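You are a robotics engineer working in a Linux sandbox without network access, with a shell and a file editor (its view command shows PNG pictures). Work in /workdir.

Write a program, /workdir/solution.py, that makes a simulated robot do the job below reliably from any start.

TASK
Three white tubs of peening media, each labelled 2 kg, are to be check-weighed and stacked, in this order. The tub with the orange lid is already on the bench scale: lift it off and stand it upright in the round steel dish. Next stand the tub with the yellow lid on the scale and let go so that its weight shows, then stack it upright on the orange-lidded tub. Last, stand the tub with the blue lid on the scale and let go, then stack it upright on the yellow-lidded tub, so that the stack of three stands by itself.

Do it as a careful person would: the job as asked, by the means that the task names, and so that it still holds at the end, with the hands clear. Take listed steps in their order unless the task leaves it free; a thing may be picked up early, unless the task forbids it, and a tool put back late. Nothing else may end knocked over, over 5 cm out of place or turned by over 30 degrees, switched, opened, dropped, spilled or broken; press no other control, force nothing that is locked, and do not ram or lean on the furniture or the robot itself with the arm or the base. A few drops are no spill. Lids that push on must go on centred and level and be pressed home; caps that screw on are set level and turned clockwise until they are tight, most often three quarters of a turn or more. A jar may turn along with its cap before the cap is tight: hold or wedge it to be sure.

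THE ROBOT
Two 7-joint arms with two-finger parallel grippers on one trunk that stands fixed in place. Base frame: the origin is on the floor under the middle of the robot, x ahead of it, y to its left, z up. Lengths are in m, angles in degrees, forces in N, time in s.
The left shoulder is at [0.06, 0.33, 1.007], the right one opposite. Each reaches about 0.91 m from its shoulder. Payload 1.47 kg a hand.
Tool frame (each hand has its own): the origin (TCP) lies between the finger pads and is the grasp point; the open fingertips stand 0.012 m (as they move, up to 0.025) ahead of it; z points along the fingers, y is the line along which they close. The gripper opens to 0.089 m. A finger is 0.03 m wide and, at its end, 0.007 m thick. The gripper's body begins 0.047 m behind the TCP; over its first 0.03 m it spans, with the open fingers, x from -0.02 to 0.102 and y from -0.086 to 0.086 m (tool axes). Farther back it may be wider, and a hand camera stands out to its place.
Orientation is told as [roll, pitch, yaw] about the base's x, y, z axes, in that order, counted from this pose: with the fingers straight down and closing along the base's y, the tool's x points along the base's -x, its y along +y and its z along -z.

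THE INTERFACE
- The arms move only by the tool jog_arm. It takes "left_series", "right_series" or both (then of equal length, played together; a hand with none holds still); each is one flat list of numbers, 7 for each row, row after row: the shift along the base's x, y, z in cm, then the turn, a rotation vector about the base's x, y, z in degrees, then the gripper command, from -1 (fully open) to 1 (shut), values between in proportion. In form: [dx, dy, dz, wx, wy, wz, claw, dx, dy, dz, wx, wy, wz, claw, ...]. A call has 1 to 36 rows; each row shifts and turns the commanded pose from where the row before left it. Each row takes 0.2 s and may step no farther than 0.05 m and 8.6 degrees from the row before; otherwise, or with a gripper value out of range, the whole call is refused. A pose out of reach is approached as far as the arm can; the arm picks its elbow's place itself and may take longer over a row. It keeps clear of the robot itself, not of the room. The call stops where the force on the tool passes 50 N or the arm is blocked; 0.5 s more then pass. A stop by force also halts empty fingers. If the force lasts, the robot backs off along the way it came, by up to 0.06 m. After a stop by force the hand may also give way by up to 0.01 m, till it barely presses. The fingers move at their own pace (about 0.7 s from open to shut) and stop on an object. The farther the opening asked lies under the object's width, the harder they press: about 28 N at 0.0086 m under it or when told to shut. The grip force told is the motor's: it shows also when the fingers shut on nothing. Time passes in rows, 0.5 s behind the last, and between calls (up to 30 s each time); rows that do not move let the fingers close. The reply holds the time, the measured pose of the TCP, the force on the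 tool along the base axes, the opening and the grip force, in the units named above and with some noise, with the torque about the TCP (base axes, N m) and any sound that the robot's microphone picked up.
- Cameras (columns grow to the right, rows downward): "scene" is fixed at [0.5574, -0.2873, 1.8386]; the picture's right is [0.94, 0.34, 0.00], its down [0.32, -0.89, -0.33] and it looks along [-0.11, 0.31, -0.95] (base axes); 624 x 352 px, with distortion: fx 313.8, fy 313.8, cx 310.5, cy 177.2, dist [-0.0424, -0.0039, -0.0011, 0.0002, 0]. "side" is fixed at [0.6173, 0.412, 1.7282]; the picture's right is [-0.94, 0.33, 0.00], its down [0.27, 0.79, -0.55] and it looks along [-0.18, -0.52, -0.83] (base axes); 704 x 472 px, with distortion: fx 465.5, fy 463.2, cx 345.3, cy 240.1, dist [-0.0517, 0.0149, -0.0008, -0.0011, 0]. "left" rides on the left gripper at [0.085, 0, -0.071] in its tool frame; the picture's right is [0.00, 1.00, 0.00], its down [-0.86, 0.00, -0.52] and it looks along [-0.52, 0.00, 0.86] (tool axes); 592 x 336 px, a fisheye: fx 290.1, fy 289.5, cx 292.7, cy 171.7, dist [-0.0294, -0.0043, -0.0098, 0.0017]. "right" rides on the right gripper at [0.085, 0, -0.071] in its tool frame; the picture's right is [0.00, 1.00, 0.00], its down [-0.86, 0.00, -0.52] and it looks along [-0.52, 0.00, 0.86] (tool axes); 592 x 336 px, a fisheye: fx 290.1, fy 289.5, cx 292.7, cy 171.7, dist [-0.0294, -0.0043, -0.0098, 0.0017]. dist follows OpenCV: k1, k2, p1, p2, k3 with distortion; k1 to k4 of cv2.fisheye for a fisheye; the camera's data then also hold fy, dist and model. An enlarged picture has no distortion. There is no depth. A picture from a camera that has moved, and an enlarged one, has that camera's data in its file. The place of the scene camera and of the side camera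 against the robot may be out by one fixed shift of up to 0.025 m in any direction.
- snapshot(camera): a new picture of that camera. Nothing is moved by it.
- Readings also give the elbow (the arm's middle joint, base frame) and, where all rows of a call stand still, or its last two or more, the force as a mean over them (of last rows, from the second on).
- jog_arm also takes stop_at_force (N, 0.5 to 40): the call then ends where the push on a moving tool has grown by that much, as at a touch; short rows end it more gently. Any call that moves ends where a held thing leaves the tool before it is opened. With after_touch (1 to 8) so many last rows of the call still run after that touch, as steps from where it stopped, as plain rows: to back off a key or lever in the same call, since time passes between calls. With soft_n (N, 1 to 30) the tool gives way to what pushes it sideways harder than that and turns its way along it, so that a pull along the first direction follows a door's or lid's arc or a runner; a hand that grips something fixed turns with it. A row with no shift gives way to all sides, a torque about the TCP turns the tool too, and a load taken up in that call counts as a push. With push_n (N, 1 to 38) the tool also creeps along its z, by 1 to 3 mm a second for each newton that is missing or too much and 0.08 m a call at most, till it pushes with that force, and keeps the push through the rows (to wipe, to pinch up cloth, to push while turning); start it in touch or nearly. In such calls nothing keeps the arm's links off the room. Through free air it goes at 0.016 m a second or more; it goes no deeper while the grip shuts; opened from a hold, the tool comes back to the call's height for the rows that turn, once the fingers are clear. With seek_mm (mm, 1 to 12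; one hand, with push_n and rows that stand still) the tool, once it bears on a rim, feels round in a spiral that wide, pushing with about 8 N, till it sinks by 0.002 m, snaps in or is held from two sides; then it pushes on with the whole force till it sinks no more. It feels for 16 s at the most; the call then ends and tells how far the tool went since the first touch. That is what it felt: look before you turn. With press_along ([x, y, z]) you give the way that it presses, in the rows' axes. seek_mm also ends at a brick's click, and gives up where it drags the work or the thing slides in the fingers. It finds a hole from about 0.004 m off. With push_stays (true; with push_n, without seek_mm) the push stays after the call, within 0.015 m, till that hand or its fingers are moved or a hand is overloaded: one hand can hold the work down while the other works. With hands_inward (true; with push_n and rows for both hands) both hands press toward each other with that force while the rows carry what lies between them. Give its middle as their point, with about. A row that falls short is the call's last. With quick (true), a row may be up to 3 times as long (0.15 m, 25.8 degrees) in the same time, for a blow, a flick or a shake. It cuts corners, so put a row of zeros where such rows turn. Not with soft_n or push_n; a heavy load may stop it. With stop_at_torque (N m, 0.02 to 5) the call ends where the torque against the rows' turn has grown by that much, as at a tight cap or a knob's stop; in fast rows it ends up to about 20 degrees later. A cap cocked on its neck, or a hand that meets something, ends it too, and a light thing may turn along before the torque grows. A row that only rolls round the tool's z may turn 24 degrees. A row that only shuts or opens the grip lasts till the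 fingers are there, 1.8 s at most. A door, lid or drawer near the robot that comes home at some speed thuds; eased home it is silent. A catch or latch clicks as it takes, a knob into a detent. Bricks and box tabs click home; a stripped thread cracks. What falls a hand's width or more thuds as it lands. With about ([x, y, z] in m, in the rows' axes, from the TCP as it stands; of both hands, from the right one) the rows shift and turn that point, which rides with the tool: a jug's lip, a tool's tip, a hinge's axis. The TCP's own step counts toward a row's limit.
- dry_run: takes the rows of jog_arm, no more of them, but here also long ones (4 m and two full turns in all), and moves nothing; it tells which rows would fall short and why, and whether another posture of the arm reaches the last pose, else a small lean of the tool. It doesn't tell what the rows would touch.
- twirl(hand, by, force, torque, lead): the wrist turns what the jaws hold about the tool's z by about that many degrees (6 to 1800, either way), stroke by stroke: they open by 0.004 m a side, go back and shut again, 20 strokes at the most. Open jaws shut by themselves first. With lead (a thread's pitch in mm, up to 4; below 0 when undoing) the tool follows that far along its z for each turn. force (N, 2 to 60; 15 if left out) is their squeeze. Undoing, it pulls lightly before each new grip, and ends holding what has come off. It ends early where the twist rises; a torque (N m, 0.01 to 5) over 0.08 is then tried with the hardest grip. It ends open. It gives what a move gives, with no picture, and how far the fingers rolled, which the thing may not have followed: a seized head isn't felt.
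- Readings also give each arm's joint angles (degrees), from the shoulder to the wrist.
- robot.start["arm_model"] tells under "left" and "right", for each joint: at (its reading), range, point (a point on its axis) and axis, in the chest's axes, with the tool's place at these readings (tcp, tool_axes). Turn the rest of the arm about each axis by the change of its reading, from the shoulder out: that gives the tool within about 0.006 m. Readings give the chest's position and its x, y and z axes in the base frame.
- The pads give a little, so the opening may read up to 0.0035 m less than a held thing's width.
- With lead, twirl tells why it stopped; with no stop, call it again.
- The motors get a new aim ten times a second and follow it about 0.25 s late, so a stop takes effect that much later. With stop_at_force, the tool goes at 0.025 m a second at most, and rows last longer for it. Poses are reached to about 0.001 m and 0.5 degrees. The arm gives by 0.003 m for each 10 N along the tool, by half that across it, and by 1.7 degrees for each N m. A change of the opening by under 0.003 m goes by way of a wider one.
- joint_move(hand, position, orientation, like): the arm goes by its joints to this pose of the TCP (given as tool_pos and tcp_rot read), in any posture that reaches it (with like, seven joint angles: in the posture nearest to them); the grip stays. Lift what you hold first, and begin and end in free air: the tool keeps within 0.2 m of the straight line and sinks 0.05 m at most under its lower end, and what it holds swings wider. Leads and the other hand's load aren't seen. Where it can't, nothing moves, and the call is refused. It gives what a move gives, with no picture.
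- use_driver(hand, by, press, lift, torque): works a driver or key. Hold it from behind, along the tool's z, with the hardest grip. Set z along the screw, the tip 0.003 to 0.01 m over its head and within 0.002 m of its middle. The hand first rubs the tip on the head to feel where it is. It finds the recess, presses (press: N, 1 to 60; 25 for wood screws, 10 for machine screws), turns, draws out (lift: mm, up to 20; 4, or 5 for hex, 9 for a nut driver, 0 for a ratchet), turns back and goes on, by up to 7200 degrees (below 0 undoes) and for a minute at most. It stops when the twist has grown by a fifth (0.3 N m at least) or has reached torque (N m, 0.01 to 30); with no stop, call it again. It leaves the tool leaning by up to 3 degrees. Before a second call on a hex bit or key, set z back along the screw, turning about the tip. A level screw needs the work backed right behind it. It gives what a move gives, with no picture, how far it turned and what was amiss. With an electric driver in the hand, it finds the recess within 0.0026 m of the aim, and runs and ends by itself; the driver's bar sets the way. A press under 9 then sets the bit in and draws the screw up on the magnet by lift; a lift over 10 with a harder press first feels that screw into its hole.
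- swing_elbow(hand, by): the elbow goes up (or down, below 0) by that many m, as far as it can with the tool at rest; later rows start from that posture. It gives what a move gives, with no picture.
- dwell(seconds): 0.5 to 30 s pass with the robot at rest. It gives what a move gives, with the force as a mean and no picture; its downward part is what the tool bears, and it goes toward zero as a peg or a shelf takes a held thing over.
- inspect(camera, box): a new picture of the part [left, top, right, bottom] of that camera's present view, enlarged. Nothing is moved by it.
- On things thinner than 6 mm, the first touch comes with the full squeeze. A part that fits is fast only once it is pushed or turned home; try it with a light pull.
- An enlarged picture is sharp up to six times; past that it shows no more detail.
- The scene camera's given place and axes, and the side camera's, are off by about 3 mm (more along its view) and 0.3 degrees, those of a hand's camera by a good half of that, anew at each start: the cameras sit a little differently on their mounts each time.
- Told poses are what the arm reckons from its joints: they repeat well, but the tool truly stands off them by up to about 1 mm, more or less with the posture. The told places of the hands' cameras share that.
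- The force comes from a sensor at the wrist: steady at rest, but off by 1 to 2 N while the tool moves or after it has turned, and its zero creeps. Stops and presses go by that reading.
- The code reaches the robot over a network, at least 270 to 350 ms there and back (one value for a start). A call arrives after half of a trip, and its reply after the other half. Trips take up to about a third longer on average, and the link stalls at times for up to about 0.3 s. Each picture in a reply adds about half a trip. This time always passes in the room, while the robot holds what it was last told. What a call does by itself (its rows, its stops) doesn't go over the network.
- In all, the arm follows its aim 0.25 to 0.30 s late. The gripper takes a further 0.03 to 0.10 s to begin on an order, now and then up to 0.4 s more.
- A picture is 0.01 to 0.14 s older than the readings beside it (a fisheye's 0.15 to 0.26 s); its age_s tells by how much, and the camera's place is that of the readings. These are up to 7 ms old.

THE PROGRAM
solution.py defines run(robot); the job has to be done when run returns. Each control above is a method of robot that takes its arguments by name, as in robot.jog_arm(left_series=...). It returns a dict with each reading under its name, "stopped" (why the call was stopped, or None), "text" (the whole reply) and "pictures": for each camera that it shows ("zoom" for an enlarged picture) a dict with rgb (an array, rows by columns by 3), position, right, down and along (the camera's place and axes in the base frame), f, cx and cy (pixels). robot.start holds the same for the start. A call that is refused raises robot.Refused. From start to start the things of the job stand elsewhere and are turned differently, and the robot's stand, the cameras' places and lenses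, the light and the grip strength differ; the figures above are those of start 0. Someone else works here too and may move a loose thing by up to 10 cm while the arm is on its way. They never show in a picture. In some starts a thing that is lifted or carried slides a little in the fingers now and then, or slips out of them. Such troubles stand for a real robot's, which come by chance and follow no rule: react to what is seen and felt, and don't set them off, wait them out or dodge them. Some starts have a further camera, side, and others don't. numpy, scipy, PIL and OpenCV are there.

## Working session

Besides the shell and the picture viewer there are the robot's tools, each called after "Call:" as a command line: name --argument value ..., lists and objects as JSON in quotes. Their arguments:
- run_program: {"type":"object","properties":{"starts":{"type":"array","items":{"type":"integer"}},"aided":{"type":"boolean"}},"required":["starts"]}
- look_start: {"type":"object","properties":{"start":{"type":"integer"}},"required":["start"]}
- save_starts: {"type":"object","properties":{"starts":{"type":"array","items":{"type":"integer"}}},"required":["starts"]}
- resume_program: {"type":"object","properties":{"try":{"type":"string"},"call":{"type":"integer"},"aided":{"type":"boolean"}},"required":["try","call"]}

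Start 0 reads:
clock: 0.0
left_tool_pos: [0.3051, 0.0972, 1.2708]
left_tcp_rot: [0.0, 0.1, 0.0]
left_contact_force: [0.0, 0.0, 0.0]
left_wrist_torque: [0.0, 0.0, 0.0]
left_finger_gap: 0.0889
left_gripper_force: 0.1
left_joint angles: [44.8, -13.4, -1.0, 78.7, -0.2, 114.7, -136.3]
left_elbow: [0.049, 0.3421, 1.3039]
right_tool_pos: [0.2877, -0.1417, 1.2933]
right_tcp_rot: [-0.1, 0.0, -0.1]
right_contact_force: [0.0, 0.0, 0.0]
right_wrist_torque: [0.0, 0.0, 0.0]
right_finger_gap: 0.0889
right_gripper_force: 0.1
right_joint angles: [44.7, -17.6, -3.2, 77.7, -1.2, 120.0, -139.0]
right_elbow: [0.035, -0.3591, 1.302]
chest position: [0.0, 0.0001, 1.0071]
chest axes: [[1.0, -0.0002, 0.0], [0.0002, 1.0, 0.0], [0.0, 0.0, 1.0]]
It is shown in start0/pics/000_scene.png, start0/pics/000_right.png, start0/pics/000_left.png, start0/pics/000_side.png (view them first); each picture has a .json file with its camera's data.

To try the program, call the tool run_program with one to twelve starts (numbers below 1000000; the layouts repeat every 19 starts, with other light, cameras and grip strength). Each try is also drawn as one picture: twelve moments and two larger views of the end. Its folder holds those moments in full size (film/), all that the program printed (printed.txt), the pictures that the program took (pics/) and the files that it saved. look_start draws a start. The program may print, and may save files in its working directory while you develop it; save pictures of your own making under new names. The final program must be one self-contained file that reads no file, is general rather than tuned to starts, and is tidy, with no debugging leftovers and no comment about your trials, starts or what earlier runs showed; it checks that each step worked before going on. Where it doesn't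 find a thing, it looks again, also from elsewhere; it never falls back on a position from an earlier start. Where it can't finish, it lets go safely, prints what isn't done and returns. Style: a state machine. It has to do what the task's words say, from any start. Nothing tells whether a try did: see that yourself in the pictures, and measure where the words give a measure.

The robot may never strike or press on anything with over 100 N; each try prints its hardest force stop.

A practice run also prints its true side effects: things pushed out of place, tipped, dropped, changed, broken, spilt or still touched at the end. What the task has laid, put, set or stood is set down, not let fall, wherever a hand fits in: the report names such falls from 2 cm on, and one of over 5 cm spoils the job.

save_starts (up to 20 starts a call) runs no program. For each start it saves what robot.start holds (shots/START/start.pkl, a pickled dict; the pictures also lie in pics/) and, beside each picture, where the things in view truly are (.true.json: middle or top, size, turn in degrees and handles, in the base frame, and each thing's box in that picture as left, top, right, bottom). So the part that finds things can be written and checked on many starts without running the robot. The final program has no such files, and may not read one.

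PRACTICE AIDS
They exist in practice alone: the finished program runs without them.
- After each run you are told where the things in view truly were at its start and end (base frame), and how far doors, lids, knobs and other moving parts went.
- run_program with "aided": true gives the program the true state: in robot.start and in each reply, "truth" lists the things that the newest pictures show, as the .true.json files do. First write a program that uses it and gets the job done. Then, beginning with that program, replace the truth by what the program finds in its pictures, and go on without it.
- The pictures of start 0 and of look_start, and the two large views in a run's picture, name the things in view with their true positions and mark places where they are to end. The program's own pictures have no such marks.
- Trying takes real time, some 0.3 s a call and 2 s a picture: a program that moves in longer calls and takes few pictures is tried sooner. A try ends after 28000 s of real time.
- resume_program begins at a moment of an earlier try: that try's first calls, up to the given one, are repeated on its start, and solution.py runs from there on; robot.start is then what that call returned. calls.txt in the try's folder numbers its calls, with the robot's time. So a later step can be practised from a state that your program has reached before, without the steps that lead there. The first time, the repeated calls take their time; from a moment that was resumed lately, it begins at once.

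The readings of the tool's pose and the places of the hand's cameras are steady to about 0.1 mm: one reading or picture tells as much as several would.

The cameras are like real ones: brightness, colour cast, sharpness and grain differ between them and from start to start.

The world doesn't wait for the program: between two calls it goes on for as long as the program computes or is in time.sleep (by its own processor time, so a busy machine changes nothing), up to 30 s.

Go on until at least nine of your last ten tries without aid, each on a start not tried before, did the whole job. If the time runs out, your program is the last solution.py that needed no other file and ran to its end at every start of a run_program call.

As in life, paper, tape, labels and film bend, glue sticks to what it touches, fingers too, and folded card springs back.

```bash
cd /workdir; ls -laR . | head -50; for f in start0/pics/*.json; do echo $f; cat $f; echo; done; nproc; python3 -V; pip list 2>/dev/null
```

```text
.:
total 16
drwxr-xr-x  4 agent agent 4096 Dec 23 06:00 .
drwxr-xr-x 22 root  root  4096 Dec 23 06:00 ..
drwxr-xr-x  2 agent agent 4096 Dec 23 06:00 pics
drwxr-xr-x  3 agent agent 4096 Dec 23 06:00 start0

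./pics:
total 8
drwxr-xr-x 2 agent agent 4096 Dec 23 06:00 .
drwxr-xr-x 4 agent agent 4096 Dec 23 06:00 ..

./start0:
total 12
drwxr-xr-x 3 agent agent 4096 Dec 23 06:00 .
drwxr-xr-x 4 agent agent 4096 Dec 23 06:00 ..
drwxr-xr-x 2 agent agent 4096 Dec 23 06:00 pics

./start0/pics:
total 1420
drwxr-xr-x 2 agent agent   4096 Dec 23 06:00 .
drwxr-xr-x 3 agent agent   4096 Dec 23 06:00 ..
-rw-r--r-- 1 agent agent    274 Jan  1  1970 000_left.json
-rw-r--r-- 1 agent agent 295850 Jan  1  1970 000_left.png
-rw-r--r-- 1 agent agent    271 Jan  1  1970 000_right.json
-rw-r--r-- 1 agent agent 304375 Jan  1  1970 000_right.png
-rw-r--r-- 1 agent agent    278 Jan  1  1970 000_scene.json
-rw-r--r-- 1 agent agent 334994 Jan  1  1970 000_scene.png
-rw-r--r-- 1 agent agent    277 Jan  1  1970 000_side.json
-rw-r--r-- 1 agent agent 487303 Jan  1  1970 000_side.png
start0/pics/000_left.json
{"position": [0.2201, 0.0977, 1.3414], "right": [0.0001, 1.0, -0.0015], "down": [0.8556, 0.0006, 0.5177], "along": [0.5177, -0.0014, -0.8556], "f": 290.1, "cx": 292.7, "cy": 171.7, "fy": 289.5, "dist": [-0.0294, -0.0043, -0.0098, 0.0017], "model": "fisheye", "age_s": 0.244}
start0/pics/000_right.json
{"position": [0.2036, -0.141, 1.3641], "right": [0.0006, 1.0, -0.0029], "down": [0.8554, 0.001, 0.518], "along": [0.518, -0.0027, -0.8554], "f": 290.1, "cx": 292.7, "cy": 171.7, "fy": 289.5, "dist": [-0.0294, -0.0043, -0.0098, 0.0017], "model": "fisheye", "age_s": 0.233}
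start0/pics/000_scene.json
{"position": [0.5574, -0.2873, 1.8386], "right": [0.9396, 0.3422, 0.0], "down": [0.3236, -0.8885, -0.3252], "along": [-0.1113, 0.3056, -0.9456], "f": 313.8, "cx": 310.5, "cy": 177.2, "fy": 313.8, "dist": [-0.0424, -0.0039, -0.0011, 0.0002, 0], "model": "radial", "age_s": 0.073}
start0/pics/000_side.json
{"position": [0.6173, 0.412, 1.7282], "right": [-0.9447, 0.3279, 0.0], "down": [0.2729, 0.7862, -0.5544], "along": [-0.1818, -0.5238, -0.8322], "f": 465.5, "cx": 345.3, "cy": 240.1, "fy": 463.2, "dist": [-0.0517, 0.0149, -0.0008, -0.0011, 0], "model": "radial", "age_s": 0.053}
2
Python 3.13.15
```

View /workdir/start0/pics/000_scene.png

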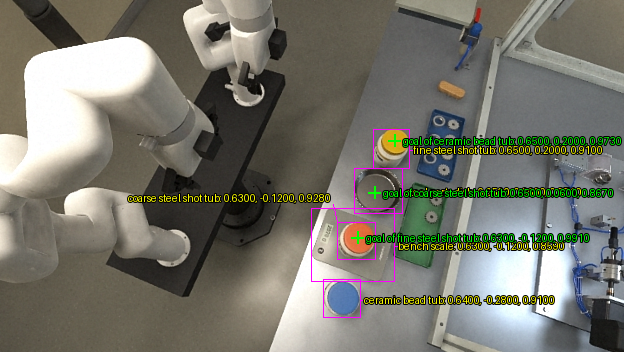

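View /workdir/start0/pics/000_side.png

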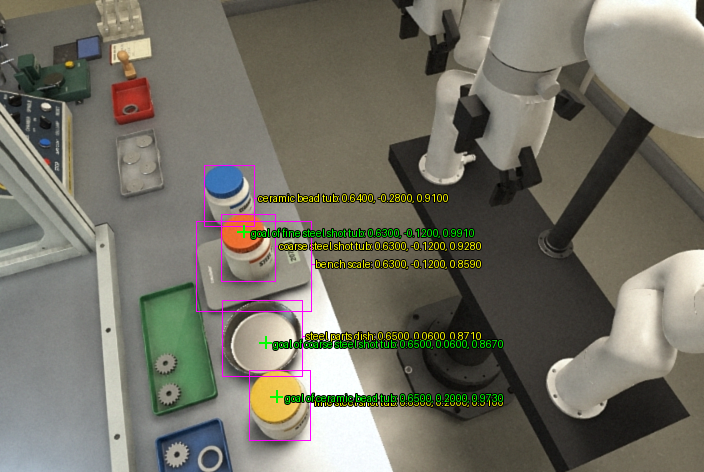

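View /workdir/start0/pics/000_left.png

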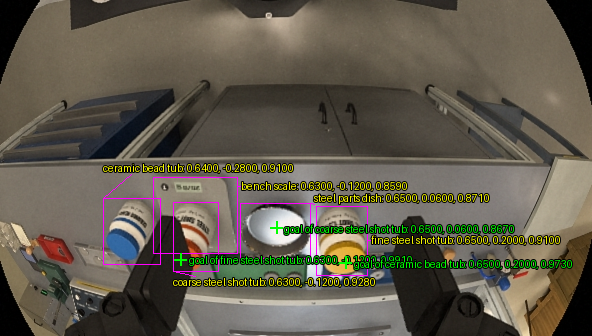

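View /workdir/start0/pics/000_right.png

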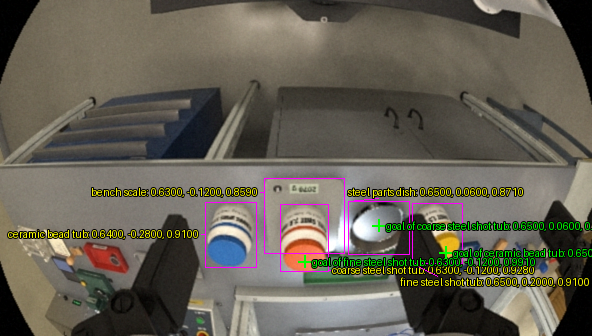

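Call:
save_starts --starts '[0,1,2,3,4,5,6,7,8,9,10,11,12,13,14,15,16,17,18]'

```text
shots/0: start.pkl, pics/000_scene.true.json, pics/000_right.true.json, pics/000_left.true.json, pics/000_side.true.json
shots/1: start.pkl, pics/000_scene.true.json, pics/000_right.true.json, pics/000_left.true.json, pics/000_side.true.json
shots/2: start.pkl, pics/000_scene.true.json, pics/000_right.true.json, pics/000_left.true.json, pics/000_side.true.json
shots/3: start.pkl, pics/000_scene.true.json, pics/000_right.true.json, pics/000_left.true.json, pics/000_side.true.json
shots/4: start.pkl, pics/000_scene.true.json, pics/000_right.true.json, pics/000_left.true.json, pics/000_side.true.json
shots/5: start.pkl, pics/000_scene.true.json, pics/000_right.true.json, pics/000_left.true.json, pics/000_side.true.json
shots/6: start.pkl, pics/000_scene.true.json, pics/000_right.true.json, pics/000_left.true.json, pics/000_side.true.json
shots/7: start.pkl, pics/000_scene.true.json, pics/000_right.true.json, pics/000_left.true.json, pics/000_side.true.json
shots/8: start.pkl, pics/000_scene.true.json, pics/000_right.true.json, pics/000_left.true.json, pics/000_side.true.json
shots/9: start.pkl, pics/000_scene.true.json, pics/000_right.true.json, pics/000_left.true.json, pics/000_side.true.json
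shots/10: start.pkl, pics/000_scene.true.json, pics/000_right.true.json, pics/000_left.true.json, pics/000_side.true.json
shots/11: start.pkl, pics/000_scene.true.json, pics/000_right.true.json, pics/000_left.true.json, pics/000_side.true.json
shots/12: start.pkl, pics/000_scene.true.json, pics/000_right.true.json, pics/000_left.true.json, pics/000_side.true.json
shots/13: start.pkl, pics/000_scene.true.json, pics/000_right.true.json, pics/000_left.true.json, pics/000_side.true.json
shots/14: start.pkl, pics/000_scene.true.json, pics/000_right.true.json, pics/000_left.true.json, pics/000_side.true.json
shots/15: start.pkl, pics/000_scene.true.json, pics/000_right.true.json, pics/000_left.true.json, pics/000_side.true.json
shots/16: start.pkl, pics/000_scene.true.json, pics/000_right.true.json, pics/000_left.true.json, pics/000_side.true.json
shots/17: start.pkl, pics/000_scene.true.json, pics/000_right.true.json, pics/000_left.true.json, pics/000_side.true.json
shots/18: start.pkl, pics/000_scene.true.json, pics/000_right.true.json, pics/000_left.true.json, pics/000_side.true.json
```

```bash
cd /workdir; ls shots/0 shots/0/pics shots/1/pics; cat shots/0/pics/000_scene.true.json; echo; cat shots/0/pics/000_left.true.json; python3 -c "
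import pickle,numpy as np
s=pickle.load(open('shots/0/start.pkl','rb'))
for k,v in s.items():
    if k=='pictures':
        for c,p in v.items(): print(c,{a:(b.shape if hasattr(b,'shape') and a=='rgb' else b) for a,b in p.items()})
    else: print(k,':',v)
"; python3 -c "import cv2,scipy,numpy,PIL;print(cv2.__version__,scipy.__version__,numpy.__version__,PIL.__version__)"; python3 -c "import matplotlib" ; free -g
```

```text
shots/0:
pics
start.pkl

shots/0/pics:
000_left.json
000_left.png
000_left.true.json
000_right.json
000_right.png
000_right.true.json
000_scene.json
000_scene.png
000_scene.true.json
000_side.json
000_side.png
000_side.true.json

shots/1/pics:
000_left.json
000_left.png
000_left.true.json
000_right.json
000_right.png
000_right.true.json
000_scene.json
000_scene.png
000_scene.true.json
000_side.json
000_side.png
000_side.true.json
{"time_s": 0.0, "things": [{"name": "coarse steel shot tub", "centre": [0.63, -0.12, 0.928], "size": [0.096, 0.096, 0.12], "yaw": -90.0, "tilt": 0, "foot_top_z": [0.868, 0.988], "box": [337, 222, 375, 259]}, {"name": "steel parts dish", "centre": [0.65, 0.06, 0.871], "size": [0.15, 0.146, 0.042], "yaw": -90.0, "tilt": 0, "foot_top_z": [0.85, 0.892], "box": [354, 168, 402, 213]}, {"name": "fine steel shot tub", "centre": [0.65, 0.2, 0.91], "size": [0.096, 0.096, 0.12], "yaw": -90.0, "tilt": 0, "foot_top_z": [0.85, 0.97], "box": [373, 129, 409, 168]}, {"name": "bench scale", "centre": [0.63, -0.12, 0.859], "size": [0.17, 0.22, 0.018], "yaw": -90.0, "tilt": 0, "foot_top_z": [0.85, 0.868], "box": [311, 208, 394, 281]}, {"name": "ceramic bead tub", "centre": [0.64, -0.28, 0.91], "size": [0.096, 0.096, 0.12], "yaw": -90.0, "tilt": 0, "foot_top_z": [0.85, 0.97], "box": [323, 279, 360, 317]}]}
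{"time_s": 0.0, "things": [{"name": "coarse steel shot tub", "centre": [0.63, -0.12, 0.928], "size": [0.096, 0.096, 0.12], "yaw": -90.0, "tilt": 0, "foot_top_z": [0.868, 0.988], "box": [173, 202, 218, 271]}, {"name": "steel parts dish", "centre": [0.65, 0.06, 0.871], "size": [0.15, 0.146, 0.042], "yaw": -90.0, "tilt": 0, "foot_top_z": [0.85, 0.892], "box": [240, 203, 310, 258]}, {"name": "fine steel shot tub", "centre": [0.65, 0.2, 0.91], "size": [0.096, 0.096, 0.12], "yaw": -90.0, "tilt": 0, "foot_top_z": [0.85, 0.97], "box": [316, 206, 367, 275]}, {"name": "bench scale", "centre": [0.63, -0.12, 0.859], "size": [0.17, 0.22, 0.018], "yaw": -90.0, "tilt": 0, "foot_top_z": [0.85, 0.868], "box": [153, 177, 237, 253]}, {"name": "ceramic bead tub", "centre": [0.64, -0.28, 0.91], "size": [0.096, 0.096, 0.12], "yaw": -90.0, "tilt": 0, "foot_top_z": [0.85, 0.97], "box": [103, 198, 160, 264]}]}stopped : None
text : clock: 0.0
left_tool_pos: [0.3051, 0.0972, 1.2708]
left_tcp_rot: [0.0, 0.1, 0.0]
left_contact_force: [0.0, 0.0, 0.0]
left_wrist_torque: [0.0, 0.0, 0.0]
left_finger_gap: 0.0889
left_gripper_force: 0.1
left_joint angles: [44.8, -13.4, -1.0, 78.7, -0.2, 114.7, -136.3]
left_elbow: [0.049, 0.3421, 1.3039]
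right_tool_pos: [0.2877, -0.1417, 1.2933]
right_tcp_rot: [-0.1, 0.0, -0.1]
right_contact_force: [0.0, 0.0, 0.0]
right_wrist_torque: [0.0, 0.0, 0.0]
right_finger_gap: 0.0889
right_gripper_force: 0.1
right_joint angles: [44.7, -17.6, -3.2, 77.7, -1.2, 120.0, -139.0]
right_elbow: [0.035, -0.3591, 1.302]
chest position: [0.0, 0.0001, 1.0071]
chest axes: [[1.0, -0.0002, 0.0], [0.0002, 1.0, 0.0], [0.0, 0.0, 1.0]]
clock : 0.0
left_tool_pos : [0.3051, 0.0972, 1.2708]
left_tcp_rot : [0.0, 0.1, 0.0]
left_contact_force : [0.0, 0.0, 0.0]
left_wrist_torque : [0.0, 0.0, 0.0]
left_finger_gap : 0.0889
left_gripper_force : 0.1
left_joint angles : [44.8, -13.4, -1.0, 78.7, -0.2, 114.7, -136.3]
left_elbow : [0.049, 0.3421, 1.3039]
right_tool_pos : [0.2877, -0.1417, 1.2933]
right_tcp_rot : [-0.1, 0.0, -0.1]
right_contact_force : [0.0, 0.0, 0.0]
right_wrist_torque : [0.0, 0.0, 0.0]
right_finger_gap : 0.0889
right_gripper_force : 0.1
right_joint angles : [44.7, -17.6, -3.2, 77.7, -1.2, 120.0, -139.0]
right_elbow : [0.035, -0.3591, 1.302]
chest position : [0.0, 0.0001, 1.0071]
chest axes : [[1.0, -0.0002, 0.0], [0.0002, 1.0, 0.0], [0.0, 0.0, 1.0]]
scene {'position': array([ 0.5574, -0.2873,  1.8386]), 'right': array([0.9396, 0.3422, 0.    ]), 'down': array([ 0.3236, -0.8885, -0.3252]), 'along': array([-0.1113,  0.3056, -0.9456]), 'f': 313.8, 'cx': 310.5, 'cy': 177.2, 'fy': 313.8, 'dist': array([-0.0424, -0.0039, -0.0011,  0.0002,  0.    ]), 'model': 'radial', 'age_s': 0.073, 'rgb': (352, 624, 3)}
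right {'position': array([ 0.2036, -0.141 ,  1.3641]), 'right': array([ 6.0e-04,  1.0e+00, -2.9e-03]), 'down': array([0.8554, 0.001 , 0.518 ]), 'along': array([ 0.518 , -0.0027, -0.8554]), 'f': 290.1, 'cx': 292.7, 'cy': 171.7, 'fy': 289.5, 'dist': array([-0.0294, -0.0043, -0.0098,  0.0017]), 'model': 'fisheye', 'age_s': 0.233, 'rgb': (336, 592, 3)}
left {'position': array([0.2201, 0.0977, 1.3414]), 'right': array([ 1.0e-04,  1.0e+00, -1.5e-03]), 'down': array([8.556e-01, 6.000e-04, 5.177e-01]), 'along': array([ 0.5177, -0.0014, -0.8556]), 'f': 290.1, 'cx': 292.7, 'cy': 171.7, 'fy': 289.5, 'dist': array([-0.0294, -0.0043, -0.0098,  0.0017]), 'model': 'fisheye', 'age_s': 0.244, 'rgb': (336, 592, 3)}
side {'position': array([0.6173, 0.412 , 1.7282]), 'right': array([-0.9447,  0.3279,  0.    ]), 'down': array([ 0.2729,  0.7862, -0.5544]), 'along': array([-0.1818, -0.5238, -0.8322]), 'f': 465.5, 'cx': 345.3, 'cy': 240.1, 'fy': 463.2, 'dist': array([-0.0517,  0.0149, -0.0008, -0.0011,  0.    ]), 'model': 'radial', 'age_s': 0.053, 'rgb': (472, 704, 3)}
arm_model : {'left': {'at': [44.76, -13.4, -0.97, 78.73, -0.16, 114.69, -136.28], 'range': [[-175.0, 175.0], [-116.0, 118.0], [-175.0, 175.0], [-3.0, 181.0], [-175.0, 175.0], [-95.0, 178.0], [-175.0, 175.0]], 'point': [[0.06, 0.33, 0.0], [0.06, 0.33, 0.0], [0.0118, 0.3778, 0.285], [0.0487, 0.3425, 0.2972], [0.2505, 0.15, 0.5106], [0.2505, 0.15, 0.5106], [0.3053, 0.0974, 0.4136]], 'axis': [[0.0, 0.0, -1.0], [0.7041, 0.7101, 0.0], [0.1646, -0.1632, -0.9728], [0.6923, 0.7216, -0.0039], [-0.6568, 0.6279, -0.4175], [0.6915, 0.7224, -0.0013], [0.0011, 0.0008, 1.0]], 'slides': [False, False, False, False, False, False, False], 'tcp': [0.3051, 0.0973, 0.2638], 'tool_axes': [[-1.0, 0.0005, 0.0011], [0.0005, 1.0, -0.0008], [-0.0011, -0.0008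, -1.0]]}, 'right': {'at': [44.67, -17.6, -3.24, 77.65, -1.2, 120.03, -138.95], 'range': [[-175.0, 175.0], [-116.0, 118.0], [-175.0, 175.0], [-3.0, 181.0], [-175.0, 175.0], [-95.0, 178.0], [-175.0, 175.0]], 'point': [[0.06, -0.33, 0.0], [0.06, -0.33, 0.0], [-0.003, -0.3923, 0.2793], [0.0346, -0.3593, 0.2951], [0.2304, -0.191, 0.5331], [0.2304, -0.191, 0.5331], [0.2877, -0.1413, 0.436]], 'axis': [[0.0, 0.0, 1.0], [-0.7031, 0.7111, 0.0], [-0.2151, -0.2126, 0.9532], [-0.6637, 0.7478, 0.0171], [0.6539, 0.5689, 0.4988], [-0.6559, 0.7548, -0.001], [-0.0007, -0.002, -1.0]], 'slides': [False, False, False, False, False, False, False], 'tcp': [0.2876, -0.1416, 0.2862], 'tool_axes': [[-1.0, 0.001, 0.0007], [0.001, 1.0, -0.002], [-0.0007, -0.002, -1.0]]}}
4.12.0 1.16.1 2.3.5 12.3.0
               total        used        free      shared  buff/cache   available
Mem:               3           0           3           0           0           3
Swap:              0           0           0Traceback (most recent call last):
  File "<string>", line 1, in <module>
    import matplotlib
ModuleNotFoundError: No module named 'matplotlib'
```

```bash
cd /workdir; cat > t1.py <<'E'
import json,glob,pickle,numpy as np
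from PIL import Image
for s in range(19):
    st=pickle.load(open(f'shots/{s}/start.pkl','rb'))
    th={}
    for f in glob.glob(f'shots/{s}/pics/*.true.json'):
        for t in json.load(open(f))['things']: th[t['name']]=t
    print(s, list(st['pictures']), st['chest position'], st['left_tool_pos'], st['right_tool_pos'], st['pictures']['scene']['position'], st['pictures']['scene']['rgb'].shape,st['pictures']['left']['rgb'].shape)
    for n in sorted(th): t=th[n]; print('    ',n,t['centre'],t['size'],t['yaw'],t['foot_top_z'])
ims=[Image.open(f'shots/{s}/pics/000_scene.png') for s in range(19)]
W,H=624,352
for k in range(0,19,9):
    M=Image.new('RGB',(W*3,H*3))
    for i,im in enumerate(ims[k:k+9]): M.paste(im.resize((W,H)),((i%3)*W,(i//3)*H))
    M.save(f'pics/m_scene{k}.png')
E
python3 t1.py
```

```text
0 ['scene', 'right', 'left', 'side'] [0.0, 0.0001, 1.0071] [0.3051, 0.0972, 1.2708] [0.2877, -0.1417, 1.2933] [ 0.5574 -0.2873  1.8386] (352, 624, 3) (336, 592, 3)
     bench scale [0.63, -0.12, 0.859] [0.17, 0.22, 0.018] -90.0 [0.85, 0.868]
     ceramic bead tub [0.64, -0.28, 0.91] [0.096, 0.096, 0.12] -90.0 [0.85, 0.97]
     coarse steel shot tub [0.63, -0.12, 0.928] [0.096, 0.096, 0.12] -90.0 [0.868, 0.988]
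     fine steel shot tub [0.65, 0.2, 0.91] [0.096, 0.096, 0.12] -90.0 [0.85, 0.97]
     steel parts dish [0.65, 0.06, 0.871] [0.15, 0.146, 0.042] -90.0 [0.85, 0.892]
1 ['scene', 'right', 'left', 'side'] [0.0002, -0.0001, 1.007] [0.3068, 0.0942, 1.2978] [0.342, -0.1903, 1.248] [0.6529 0.0474 1.8422] (352, 624, 3) (336, 592, 3)
     bench scale [0.58, -0.12, 0.859] [0.17, 0.22, 0.018] -90.0 [0.85, 0.868]Traceback (most recent call last):
  File "/workdir/t1.py", line 9, in <module>
    for n in sorted(th): t=th[n]; print('    ',n,t['centre'],t['size'],t['yaw'],t['foot_top_z'])
                                                             ~^^^^^^^^
KeyError: 'size'
```

```bash
cd /workdir; sed -i "s/print('    ',n,t\['centre'\],t\['size'\],t\['yaw'\],t\['foot_top_z'\])/print('    ',{k:v for k,v in t.items() if k not in ('box','tilt')}.values())/" t1.py; python3 t1.py | sed 's/dict_values//'
```

```text
0 ['scene', 'right', 'left', 'side'] [0.0, 0.0001, 1.0071] [0.3051, 0.0972, 1.2708] [0.2877, -0.1417, 1.2933] [ 0.5574 -0.2873  1.8386] (352, 624, 3) (336, 592, 3)
     (['bench scale', [0.63, -0.12, 0.859], [0.17, 0.22, 0.018], -90.0, [0.85, 0.868]])
     (['ceramic bead tub', [0.64, -0.28, 0.91], [0.096, 0.096, 0.12], -90.0, [0.85, 0.97]])
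     (['coarse steel shot tub', [0.63, -0.12, 0.928], [0.096, 0.096, 0.12], -90.0, [0.868, 0.988]])
     (['fine steel shot tub', [0.65, 0.2, 0.91], [0.096, 0.096, 0.12], -90.0, [0.85, 0.97]])
     (['steel parts dish', [0.65, 0.06, 0.871], [0.15, 0.146, 0.042], -90.0, [0.85, 0.892]])
1 ['scene', 'right', 'left', 'side'] [0.0002, -0.0001, 1.007] [0.3068, 0.0942, 1.2978] [0.342, -0.1903, 1.248] [0.6529 0.0474 1.8422] (352, 624, 3) (336, 592, 3)
     (['bench scale', [0.58, -0.12, 0.859], [0.17, 0.22, 0.018], -90.0, [0.85, 0.868]])
     (['bench scale tare button', [0.494, -0.175, 0.869], [[0.494, -0.175, 0.87]], 'slides', [0.0, 0.0, -1.0], -0.0, [0.0, 0.002]])
     (['ceramic bead tub', [0.59, -0.28, 0.91], [0.096, 0.096, 0.12], -90.0, [0.85, 0.97]])
     (['coarse steel shot tub', [0.58, -0.12, 0.928], [0.096, 0.096, 0.12], -90.0, [0.868, 0.988]])
     (['fine steel shot tub', [0.6, 0.2, 0.91], [0.096, 0.096, 0.12], -90.0, [0.85, 0.97]])
     (['steel parts dish', [0.6, 0.06, 0.871], [0.15, 0.146, 0.042], -90.0, [0.85, 0.892]])
2 ['scene', 'right', 'left', 'side'] [0.0001, 0.0001, 1.007] [0.2879, 0.1397, 1.2784] [0.3602, -0.154, 1.2415] [0.4858 0.2618 1.8029] (352, 624, 3) (336, 592, 3)
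     (['bench scale', [0.53, -0.12, 0.859], [0.17, 0.22, 0.018], -90.0, [0.85, 0.868]])
     (['bench scale tare button', [0.444, -0.175, 0.869], [[0.444, -0.175, 0.87]], 'slides', [0.0, 0.0, -1.0], -0.0, [0.0, 0.002]])
     (['ceramic bead tub', [0.54, -0.28, 0.91], [0.096, 0.096, 0.12], -90.0, [0.85, 0.97]])
     (['coarse steel shot tub', [0.53, -0.12, 0.928], [0.096, 0.096, 0.12], -90.0, [0.868, 0.988]])
     (['fine steel shot tub', [0.55, 0.2, 0.91], [0.096, 0.096, 0.12], -90.0, [0.85, 0.97]])
     (['steel parts dish', [0.55, 0.06, 0.871], [0.15, 0.146, 0.042], -90.0, [0.85, 0.892]])
3 ['scene', 'right', 'left', 'side'] [-0.0, 0.0001, 1.007] [0.3532, 0.1688, 1.19] [0.3639, -0.1461, 1.1899] [0.5363 0.1725 1.837 ] (352, 624, 3) (336, 592, 3)
     (['bench scale', [0.53, -0.07, 0.859], [0.17, 0.22, 0.018], -90.0, [0.85, 0.868]])
     (['bench scale tare button', [0.444, -0.125, 0.869], [[0.444, -0.125, 0.87]], 'slides', [0.0, 0.0, -1.0], -0.0, [0.0, 0.002]])
     (['ceramic bead tub', [0.54, -0.23, 0.91], [0.096, 0.096, 0.12], -90.0, [0.85, 0.97]])
     (['coarse steel shot tub', [0.53, -0.07, 0.928], [0.096, 0.096, 0.12], -90.0, [0.868, 0.988]])
     (['fine steel shot tub', [0.55, 0.25, 0.91], [0.096, 0.096, 0.12], -90.0, [0.85, 0.97]])
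     (['steel parts dish', [0.55, 0.11, 0.871], [0.15, 0.146, 0.042], -90.0, [0.85, 0.892]])
4 ['scene', 'right', 'left', 'side'] [-0.0001, -0.0, 1.007] [0.34, 0.1944, 1.2793] [0.3049, -0.0967, 1.2507] [ 0.4911 -0.2608  1.8249] (352, 624, 3) (336, 592, 3)
     (['bench scale', [0.63, -0.07, 0.859], [0.17, 0.22, 0.018], -90.0, [0.85, 0.868]])
     (['ceramic bead tub', [0.64, -0.23, 0.91], [0.096, 0.096, 0.12], -90.0, [0.85, 0.97]])
     (['coarse steel shot tub', [0.63, -0.07, 0.928], [0.096, 0.096, 0.12], -90.0, [0.868, 0.988]])
     (['fine steel shot tub', [0.65, 0.25, 0.91], [0.096, 0.096, 0.12], -90.0, [0.85, 0.97]])
     (['steel parts dish', [0.65, 0.11, 0.871], [0.15, 0.146, 0.042], -90.0, [0.85, 0.892]])
5 ['scene', 'right', 'left', 'side'] [-0.0001, -0.0001, 1.0072] [0.283, 0.1505, 1.2829] [0.2963, -0.1217, 1.2838] [ 0.5268 -0.1759  1.8442] (352, 624, 3) (336, 592, 3)
     (['bench scale', [0.58, -0.07, 0.859], [0.17, 0.22, 0.018], -90.0, [0.85, 0.868]])
     (['ceramic bead tub', [0.59, -0.23, 0.91], [0.096, 0.096, 0.12], -90.0, [0.85, 0.97]])
     (['coarse steel shot tub', [0.58, -0.07, 0.928], [0.096, 0.096, 0.12], -90.0, [0.868, 0.988]])
     (['fine steel shot tub', [0.6, 0.25, 0.91], [0.096, 0.096, 0.12], -90.0, [0.85, 0.97]])
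     (['steel parts dish', [0.6, 0.11, 0.871], [0.15, 0.146, 0.042], -90.0, [0.85, 0.892]])
6 ['scene', 'right', 'left', 'side'] [0.0001, 0.0, 1.0068] [0.3743, 0.1162, 1.2106] [0.3679, -0.1347, 1.2267] [ 0.3529 -0.0338  1.8475] (352, 624, 3) (336, 592, 3)
     (['bench scale', [0.58, -0.12, 0.859], [0.17, 0.22, 0.018], -90.0, [0.85, 0.868]])
     (['bench scale tare button', [0.494, -0.175, 0.869], [[0.494, -0.175, 0.87]], 'slides', [0.0, 0.0, -1.0], -0.0, [0.0, 0.002]])
     (['ceramic bead tub', [0.59, -0.28, 0.91], [0.096, 0.096, 0.12], -90.0, [0.85, 0.97]])
     (['coarse steel shot tub', [0.58, -0.12, 0.928], [0.096, 0.096, 0.12], -90.0, [0.868, 0.988]])
     (['fine steel shot tub', [0.6, 0.2, 0.91], [0.096, 0.096, 0.12], -90.0, [0.85, 0.97]])
     (['steel parts dish', [0.6, 0.06, 0.871], [0.15, 0.146, 0.042], -90.0, [0.85, 0.892]])
7 ['scene', 'right', 'left', 'side'] [-0.0001, 0.0, 1.0071] [0.3634, 0.1469, 1.2351] [0.3347, -0.2026, 1.2739] [ 0.6931 -0.0135  1.8284] (352, 624, 3) (336, 592, 3)
     (['bench scale', [0.53, -0.12, 0.859], [0.17, 0.22, 0.018], -90.0, [0.85, 0.868]])
     (['bench scale tare button', [0.444, -0.175, 0.869], [[0.444, -0.175, 0.87]], 'slides', [0.0, 0.0, -1.0], -0.0, [0.0, 0.002]])
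     (['ceramic bead tub', [0.54, -0.28, 0.91], [0.096, 0.096, 0.12], -90.0, [0.85, 0.97]])
     (['coarse steel shot tub', [0.53, -0.12, 0.928], [0.096, 0.096, 0.12], -90.0, [0.868, 0.988]])
     (['fine steel shot tub', [0.55, 0.2, 0.91], [0.096, 0.096, 0.12], -90.0, [0.85, 0.97]])
     (['steel parts dish', [0.55, 0.06, 0.871], [0.15, 0.146, 0.042], -90.0, [0.85, 0.892]])
8 ['scene', 'right', 'left', 'side'] [0.0003, -0.0002, 1.0071] [0.3663, 0.1379, 1.2378] [0.371, -0.1255, 1.2432] [0.7879 0.1215 2.1531] (352, 624, 3) (336, 592, 3)
     (['bench scale', [0.53, -0.07, 0.859], [0.17, 0.22, 0.018], -90.0, [0.85, 0.868]])
     (['bench scale tare button', [0.444, -0.125, 0.869], [[0.444, -0.125, 0.87]], 'slides', [0.0, 0.0, -1.0], -0.0, [0.0, 0.002]])
     (['ceramic bead tub', [0.54, -0.23, 0.91], [0.096, 0.096, 0.12], -90.0, [0.85, 0.97]])
     (['coarse steel shot tub', [0.53, -0.07, 0.928], [0.096, 0.096, 0.12], -90.0, [0.868, 0.988]])
     (['fine steel shot tub', [0.55, 0.25, 0.91], [0.096, 0.096, 0.12], -90.0, [0.85, 0.97]])
     (['steel parts dish', [0.55, 0.11, 0.871], [0.15, 0.146, 0.042], -90.0, [0.85, 0.892]])
9 ['scene', 'right', 'left', 'side'] [0.0, 0.0, 1.0069] [0.3515, 0.1725, 1.2236] [0.3532, -0.1697, 1.2252] [ 0.7528 -0.2081  1.8028] (352, 624, 3) (336, 592, 3)
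     (['bench scale', [0.63, -0.07, 0.859], [0.17, 0.22, 0.018], -90.0, [0.85, 0.868]])
     (['bench scale tare button', [0.544, -0.125, 0.869], [[0.544, -0.125, 0.87]], 'slides', [0.0, 0.0, -1.0], -0.0, [0.0, 0.002]])
     (['ceramic bead tub', [0.64, -0.23, 0.91], [0.096, 0.096, 0.12], -90.0, [0.85, 0.97]])
     (['coarse steel shot tub', [0.63, -0.07, 0.928], [0.096, 0.096, 0.12], -90.0, [0.868, 0.988]])
     (['fine steel shot tub', [0.65, 0.25, 0.91], [0.096, 0.096, 0.12], -90.0, [0.85, 0.97]])
     (['steel parts dish', [0.65, 0.11, 0.871], [0.15, 0.146, 0.042], -90.0, [0.85, 0.892]])
10 ['scene', 'right', 'left', 'side'] [0.0001, 0.0, 1.0069] [0.3374, 0.1979, 1.2492] [0.3776, -0.1035, 1.1897] [0.3475 0.058  1.8394] (352, 624, 3) (336, 592, 3)
     (['bench scale', [0.58, -0.07, 0.859], [0.17, 0.22, 0.018], -90.0, [0.85, 0.868]])
     (['bench scale tare button', [0.494, -0.125, 0.869], [[0.494, -0.125, 0.87]], 'slides', [0.0, 0.0, -1.0], -0.0, [0.0, 0.002]])
     (['ceramic bead tub', [0.59, -0.23, 0.91], [0.096, 0.096, 0.12], -90.0, [0.85, 0.97]])
     (['coarse steel shot tub', [0.58, -0.07, 0.928], [0.096, 0.096, 0.12], -90.0, [0.868, 0.988]])
     (['fine steel shot tub', [0.6, 0.25, 0.91], [0.096, 0.096, 0.12], -90.0, [0.85, 0.97]])
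     (['steel parts dish', [0.6, 0.11, 0.871], [0.15, 0.146, 0.042], -90.0, [0.85, 0.892]])
11 ['scene', 'right', 'left', 'side'] [-0.0002, 0.0001, 1.007] [0.2977, 0.1185, 1.2852] [0.2812, -0.1542, 1.302] [ 0.7207 -0.1081  1.8287] (352, 624, 3) (336, 592, 3)
     (['bench scale', [0.58, -0.12, 0.859], [0.17, 0.22, 0.018], -90.0, [0.85, 0.868]])
     (['ceramic bead tub', [0.59, -0.28, 0.91], [0.096, 0.096, 0.12], -90.0, [0.85, 0.97]])
     (['coarse steel shot tub', [0.58, -0.12, 0.928], [0.096, 0.096, 0.12], -90.0, [0.868, 0.988]])
     (['fine steel shot tub', [0.6, 0.2, 0.91], [0.096, 0.096, 0.12], -90.0, [0.85, 0.97]])
     (['steel parts dish', [0.6, 0.06, 0.871], [0.15, 0.146, 0.042], -90.0, [0.85, 0.892]])
12 ['scene', 'right', 'left', 'side'] [-0.0001, -0.0001, 1.0068] [0.2967, 0.12, 1.3042] [0.3548, -0.1644, 1.2672] [0.5292 0.0523 1.8563] (352, 624, 3) (336, 592, 3)
     (['bench scale', [0.53, -0.12, 0.859], [0.17, 0.22, 0.018], -90.0, [0.85, 0.868]])
     (['bench scale tare button', [0.444, -0.175, 0.869], [[0.444, -0.175, 0.87]], 'slides', [0.0, 0.0, -1.0], -0.0, [0.0, 0.002]])
     (['ceramic bead tub', [0.54, -0.28, 0.91], [0.096, 0.096, 0.12], -90.0, [0.85, 0.97]])
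     (['coarse steel shot tub', [0.53, -0.12, 0.928], [0.096, 0.096, 0.12], -90.0, [0.868, 0.988]])
     (['fine steel shot tub', [0.55, 0.2, 0.91], [0.096, 0.096, 0.12], -90.0, [0.85, 0.97]])
     (['steel parts dish', [0.55, 0.06, 0.871], [0.15, 0.146, 0.042], -90.0, [0.85, 0.892]])
13 ['scene', 'right', 'left', 'side'] [-0.0002, -0.0, 1.007] [0.3654, 0.1402, 1.1898] [0.3785, -0.1009, 1.1893] [0.394  0.2069 1.8295] (352, 624, 3) (336, 592, 3)
     (['bench scale', [0.53, -0.07, 0.859], [0.17, 0.22, 0.018], -90.0, [0.85, 0.868]])
     (['bench scale tare button', [0.444, -0.125, 0.869], [[0.444, -0.125, 0.87]], 'slides', [0.0, 0.0, -1.0], -0.0, [0.0, 0.002]])
     (['ceramic bead tub', [0.54, -0.23, 0.91], [0.096, 0.096, 0.12], -90.0, [0.85, 0.97]])
     (['coarse steel shot tub', [0.53, -0.07, 0.928], [0.096, 0.096, 0.12], -90.0, [0.868, 0.988]])
     (['fine steel shot tub', [0.55, 0.25, 0.91], [0.096, 0.096, 0.12], -90.0, [0.85, 0.97]])
     (['steel parts dish', [0.55, 0.11, 0.871], [0.15, 0.146, 0.042], -90.0, [0.85, 0.892]])
14 ['scene', 'right', 'left', 'side'] [-0.0001, 0.0, 1.0069] [0.3012, 0.1088, 1.3028] [0.2918, -0.1336, 1.2689] [ 0.5854 -0.003   1.8754] (352, 624, 3) (336, 592, 3)
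     (['bench scale', [0.63, -0.07, 0.859], [0.17, 0.22, 0.018], -90.0, [0.85, 0.868]])
     (['ceramic bead tub', [0.64, -0.23, 0.91], [0.096, 0.096, 0.12], -90.0, [0.85, 0.97]])
     (['coarse steel shot tub', [0.63, -0.07, 0.928], [0.096, 0.096, 0.12], -90.0, [0.868, 0.988]])
     (['fine steel shot tub', [0.65, 0.25, 0.91], [0.096, 0.096, 0.12], -90.0, [0.85, 0.97]])
     (['steel parts dish', [0.65, 0.11, 0.871], [0.15, 0.146, 0.042], -90.0, [0.85, 0.892]])
15 ['scene', 'right', 'left', 'side'] [-0.0001, 0.0, 1.0068] [0.2976, 0.1205, 1.2907] [0.365, -0.1413, 1.2266] [0.4204 0.0025 1.8615] (352, 624, 3) (336, 592, 3)
     (['bench scale', [0.58, -0.07, 0.859], [0.17, 0.22, 0.018], -90.0, [0.85, 0.868]])
     (['bench scale tare button', [0.494, -0.125, 0.869], [[0.494, -0.125, 0.87]], 'slides', [0.0, 0.0, -1.0], -0.0, [0.0, 0.002]])
     (['ceramic bead tub', [0.59, -0.23, 0.91], [0.096, 0.096, 0.12], -90.0, [0.85, 0.97]])
     (['coarse steel shot tub', [0.58, -0.07, 0.928], [0.096, 0.096, 0.12], -90.0, [0.868, 0.988]])
     (['fine steel shot tub', [0.6, 0.25, 0.91], [0.096, 0.096, 0.12], -90.0, [0.85, 0.97]])
     (['steel parts dish', [0.6, 0.11, 0.871], [0.15, 0.146, 0.042], -90.0, [0.85, 0.892]])
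16 ['scene', 'right', 'left', 'side'] [-0.0001, 0.0, 1.0069] [0.2782, 0.1583, 1.31] [0.3655, -0.1409, 1.2137] [0.5916 0.0435 1.8775] (352, 624, 3) (336, 592, 3)
     (['bench scale', [0.63, -0.07, 0.859], [0.17, 0.22, 0.018], -90.0, [0.85, 0.868]])
     (['bench scale tare button', [0.544, -0.125, 0.869], [[0.544, -0.125, 0.87]], 'slides', [0.0, 0.0, -1.0], -0.0, [0.0, 0.002]])
     (['ceramic bead tub', [0.64, -0.23, 0.91], [0.096, 0.096, 0.12], -90.0, [0.85, 0.97]])
     (['coarse steel shot tub', [0.63, -0.07, 0.928], [0.096, 0.096, 0.12], -90.0, [0.868, 0.988]])
     (['fine steel shot tub', [0.65, 0.25, 0.91], [0.096, 0.096, 0.12], -90.0, [0.85, 0.97]])
     (['steel parts dish', [0.65, 0.11, 0.871], [0.15, 0.146, 0.042], -90.0, [0.85, 0.892]])
17 ['scene', 'right', 'left', 'side'] [-0.0, -0.0002, 1.0069] [0.2853, 0.1466, 1.2959] [0.3086, -0.0852, 1.267] [0.6811 0.0354 1.8425] (352, 624, 3) (336, 592, 3)
     (['bench scale', [0.58, -0.07, 0.859], [0.17, 0.22, 0.018], -90.0, [0.85, 0.868]])
     (['bench scale tare button', [0.494, -0.125, 0.869], [[0.494, -0.125, 0.87]], 'slides', [0.0, 0.0, -1.0], -0.0, [0.0, 0.002]])
     (['ceramic bead tub', [0.59, -0.23, 0.91], [0.096, 0.096, 0.12], -90.0, [0.85, 0.97]])
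     (['coarse steel shot tub', [0.58, -0.07, 0.928], [0.096, 0.096, 0.12], -90.0, [0.868, 0.988]])
     (['fine steel shot tub', [0.6, 0.25, 0.91], [0.096, 0.096, 0.12], -90.0, [0.85, 0.97]])
     (['steel parts dish', [0.6, 0.11, 0.871], [0.15, 0.146, 0.042], -90.0, [0.85, 0.892]])
18 ['scene', 'right', 'left', 'side'] [-0.0, 0.0, 1.0069] [0.2859, 0.1451, 1.319] [0.3734, -0.1205, 1.1898] [0.4563 0.056  1.8653] (352, 624, 3) (336, 592, 3)
     (['bench scale', [0.58, -0.07, 0.859], [0.17, 0.22, 0.018], -90.0, [0.85, 0.868]])
     (['bench scale tare button', [0.494, -0.125, 0.869], [[0.494, -0.125, 0.87]], 'slides', [0.0, 0.0, -1.0], -0.0, [0.0, 0.002]])
     (['ceramic bead tub', [0.59, -0.23, 0.91], [0.096, 0.096, 0.12], -90.0, [0.85, 0.97]])
     (['coarse steel shot tub', [0.58, -0.07, 0.928], [0.096, 0.096, 0.12], -90.0, [0.868, 0.988]])
     (['fine steel shot tub', [0.6, 0.25, 0.91], [0.096, 0.096, 0.12], -90.0, [0.85, 0.97]])
     (['steel parts dish', [0.6, 0.11, 0.871], [0.15, 0.146, 0.042], -90.0, [0.85, 0.892]])
```

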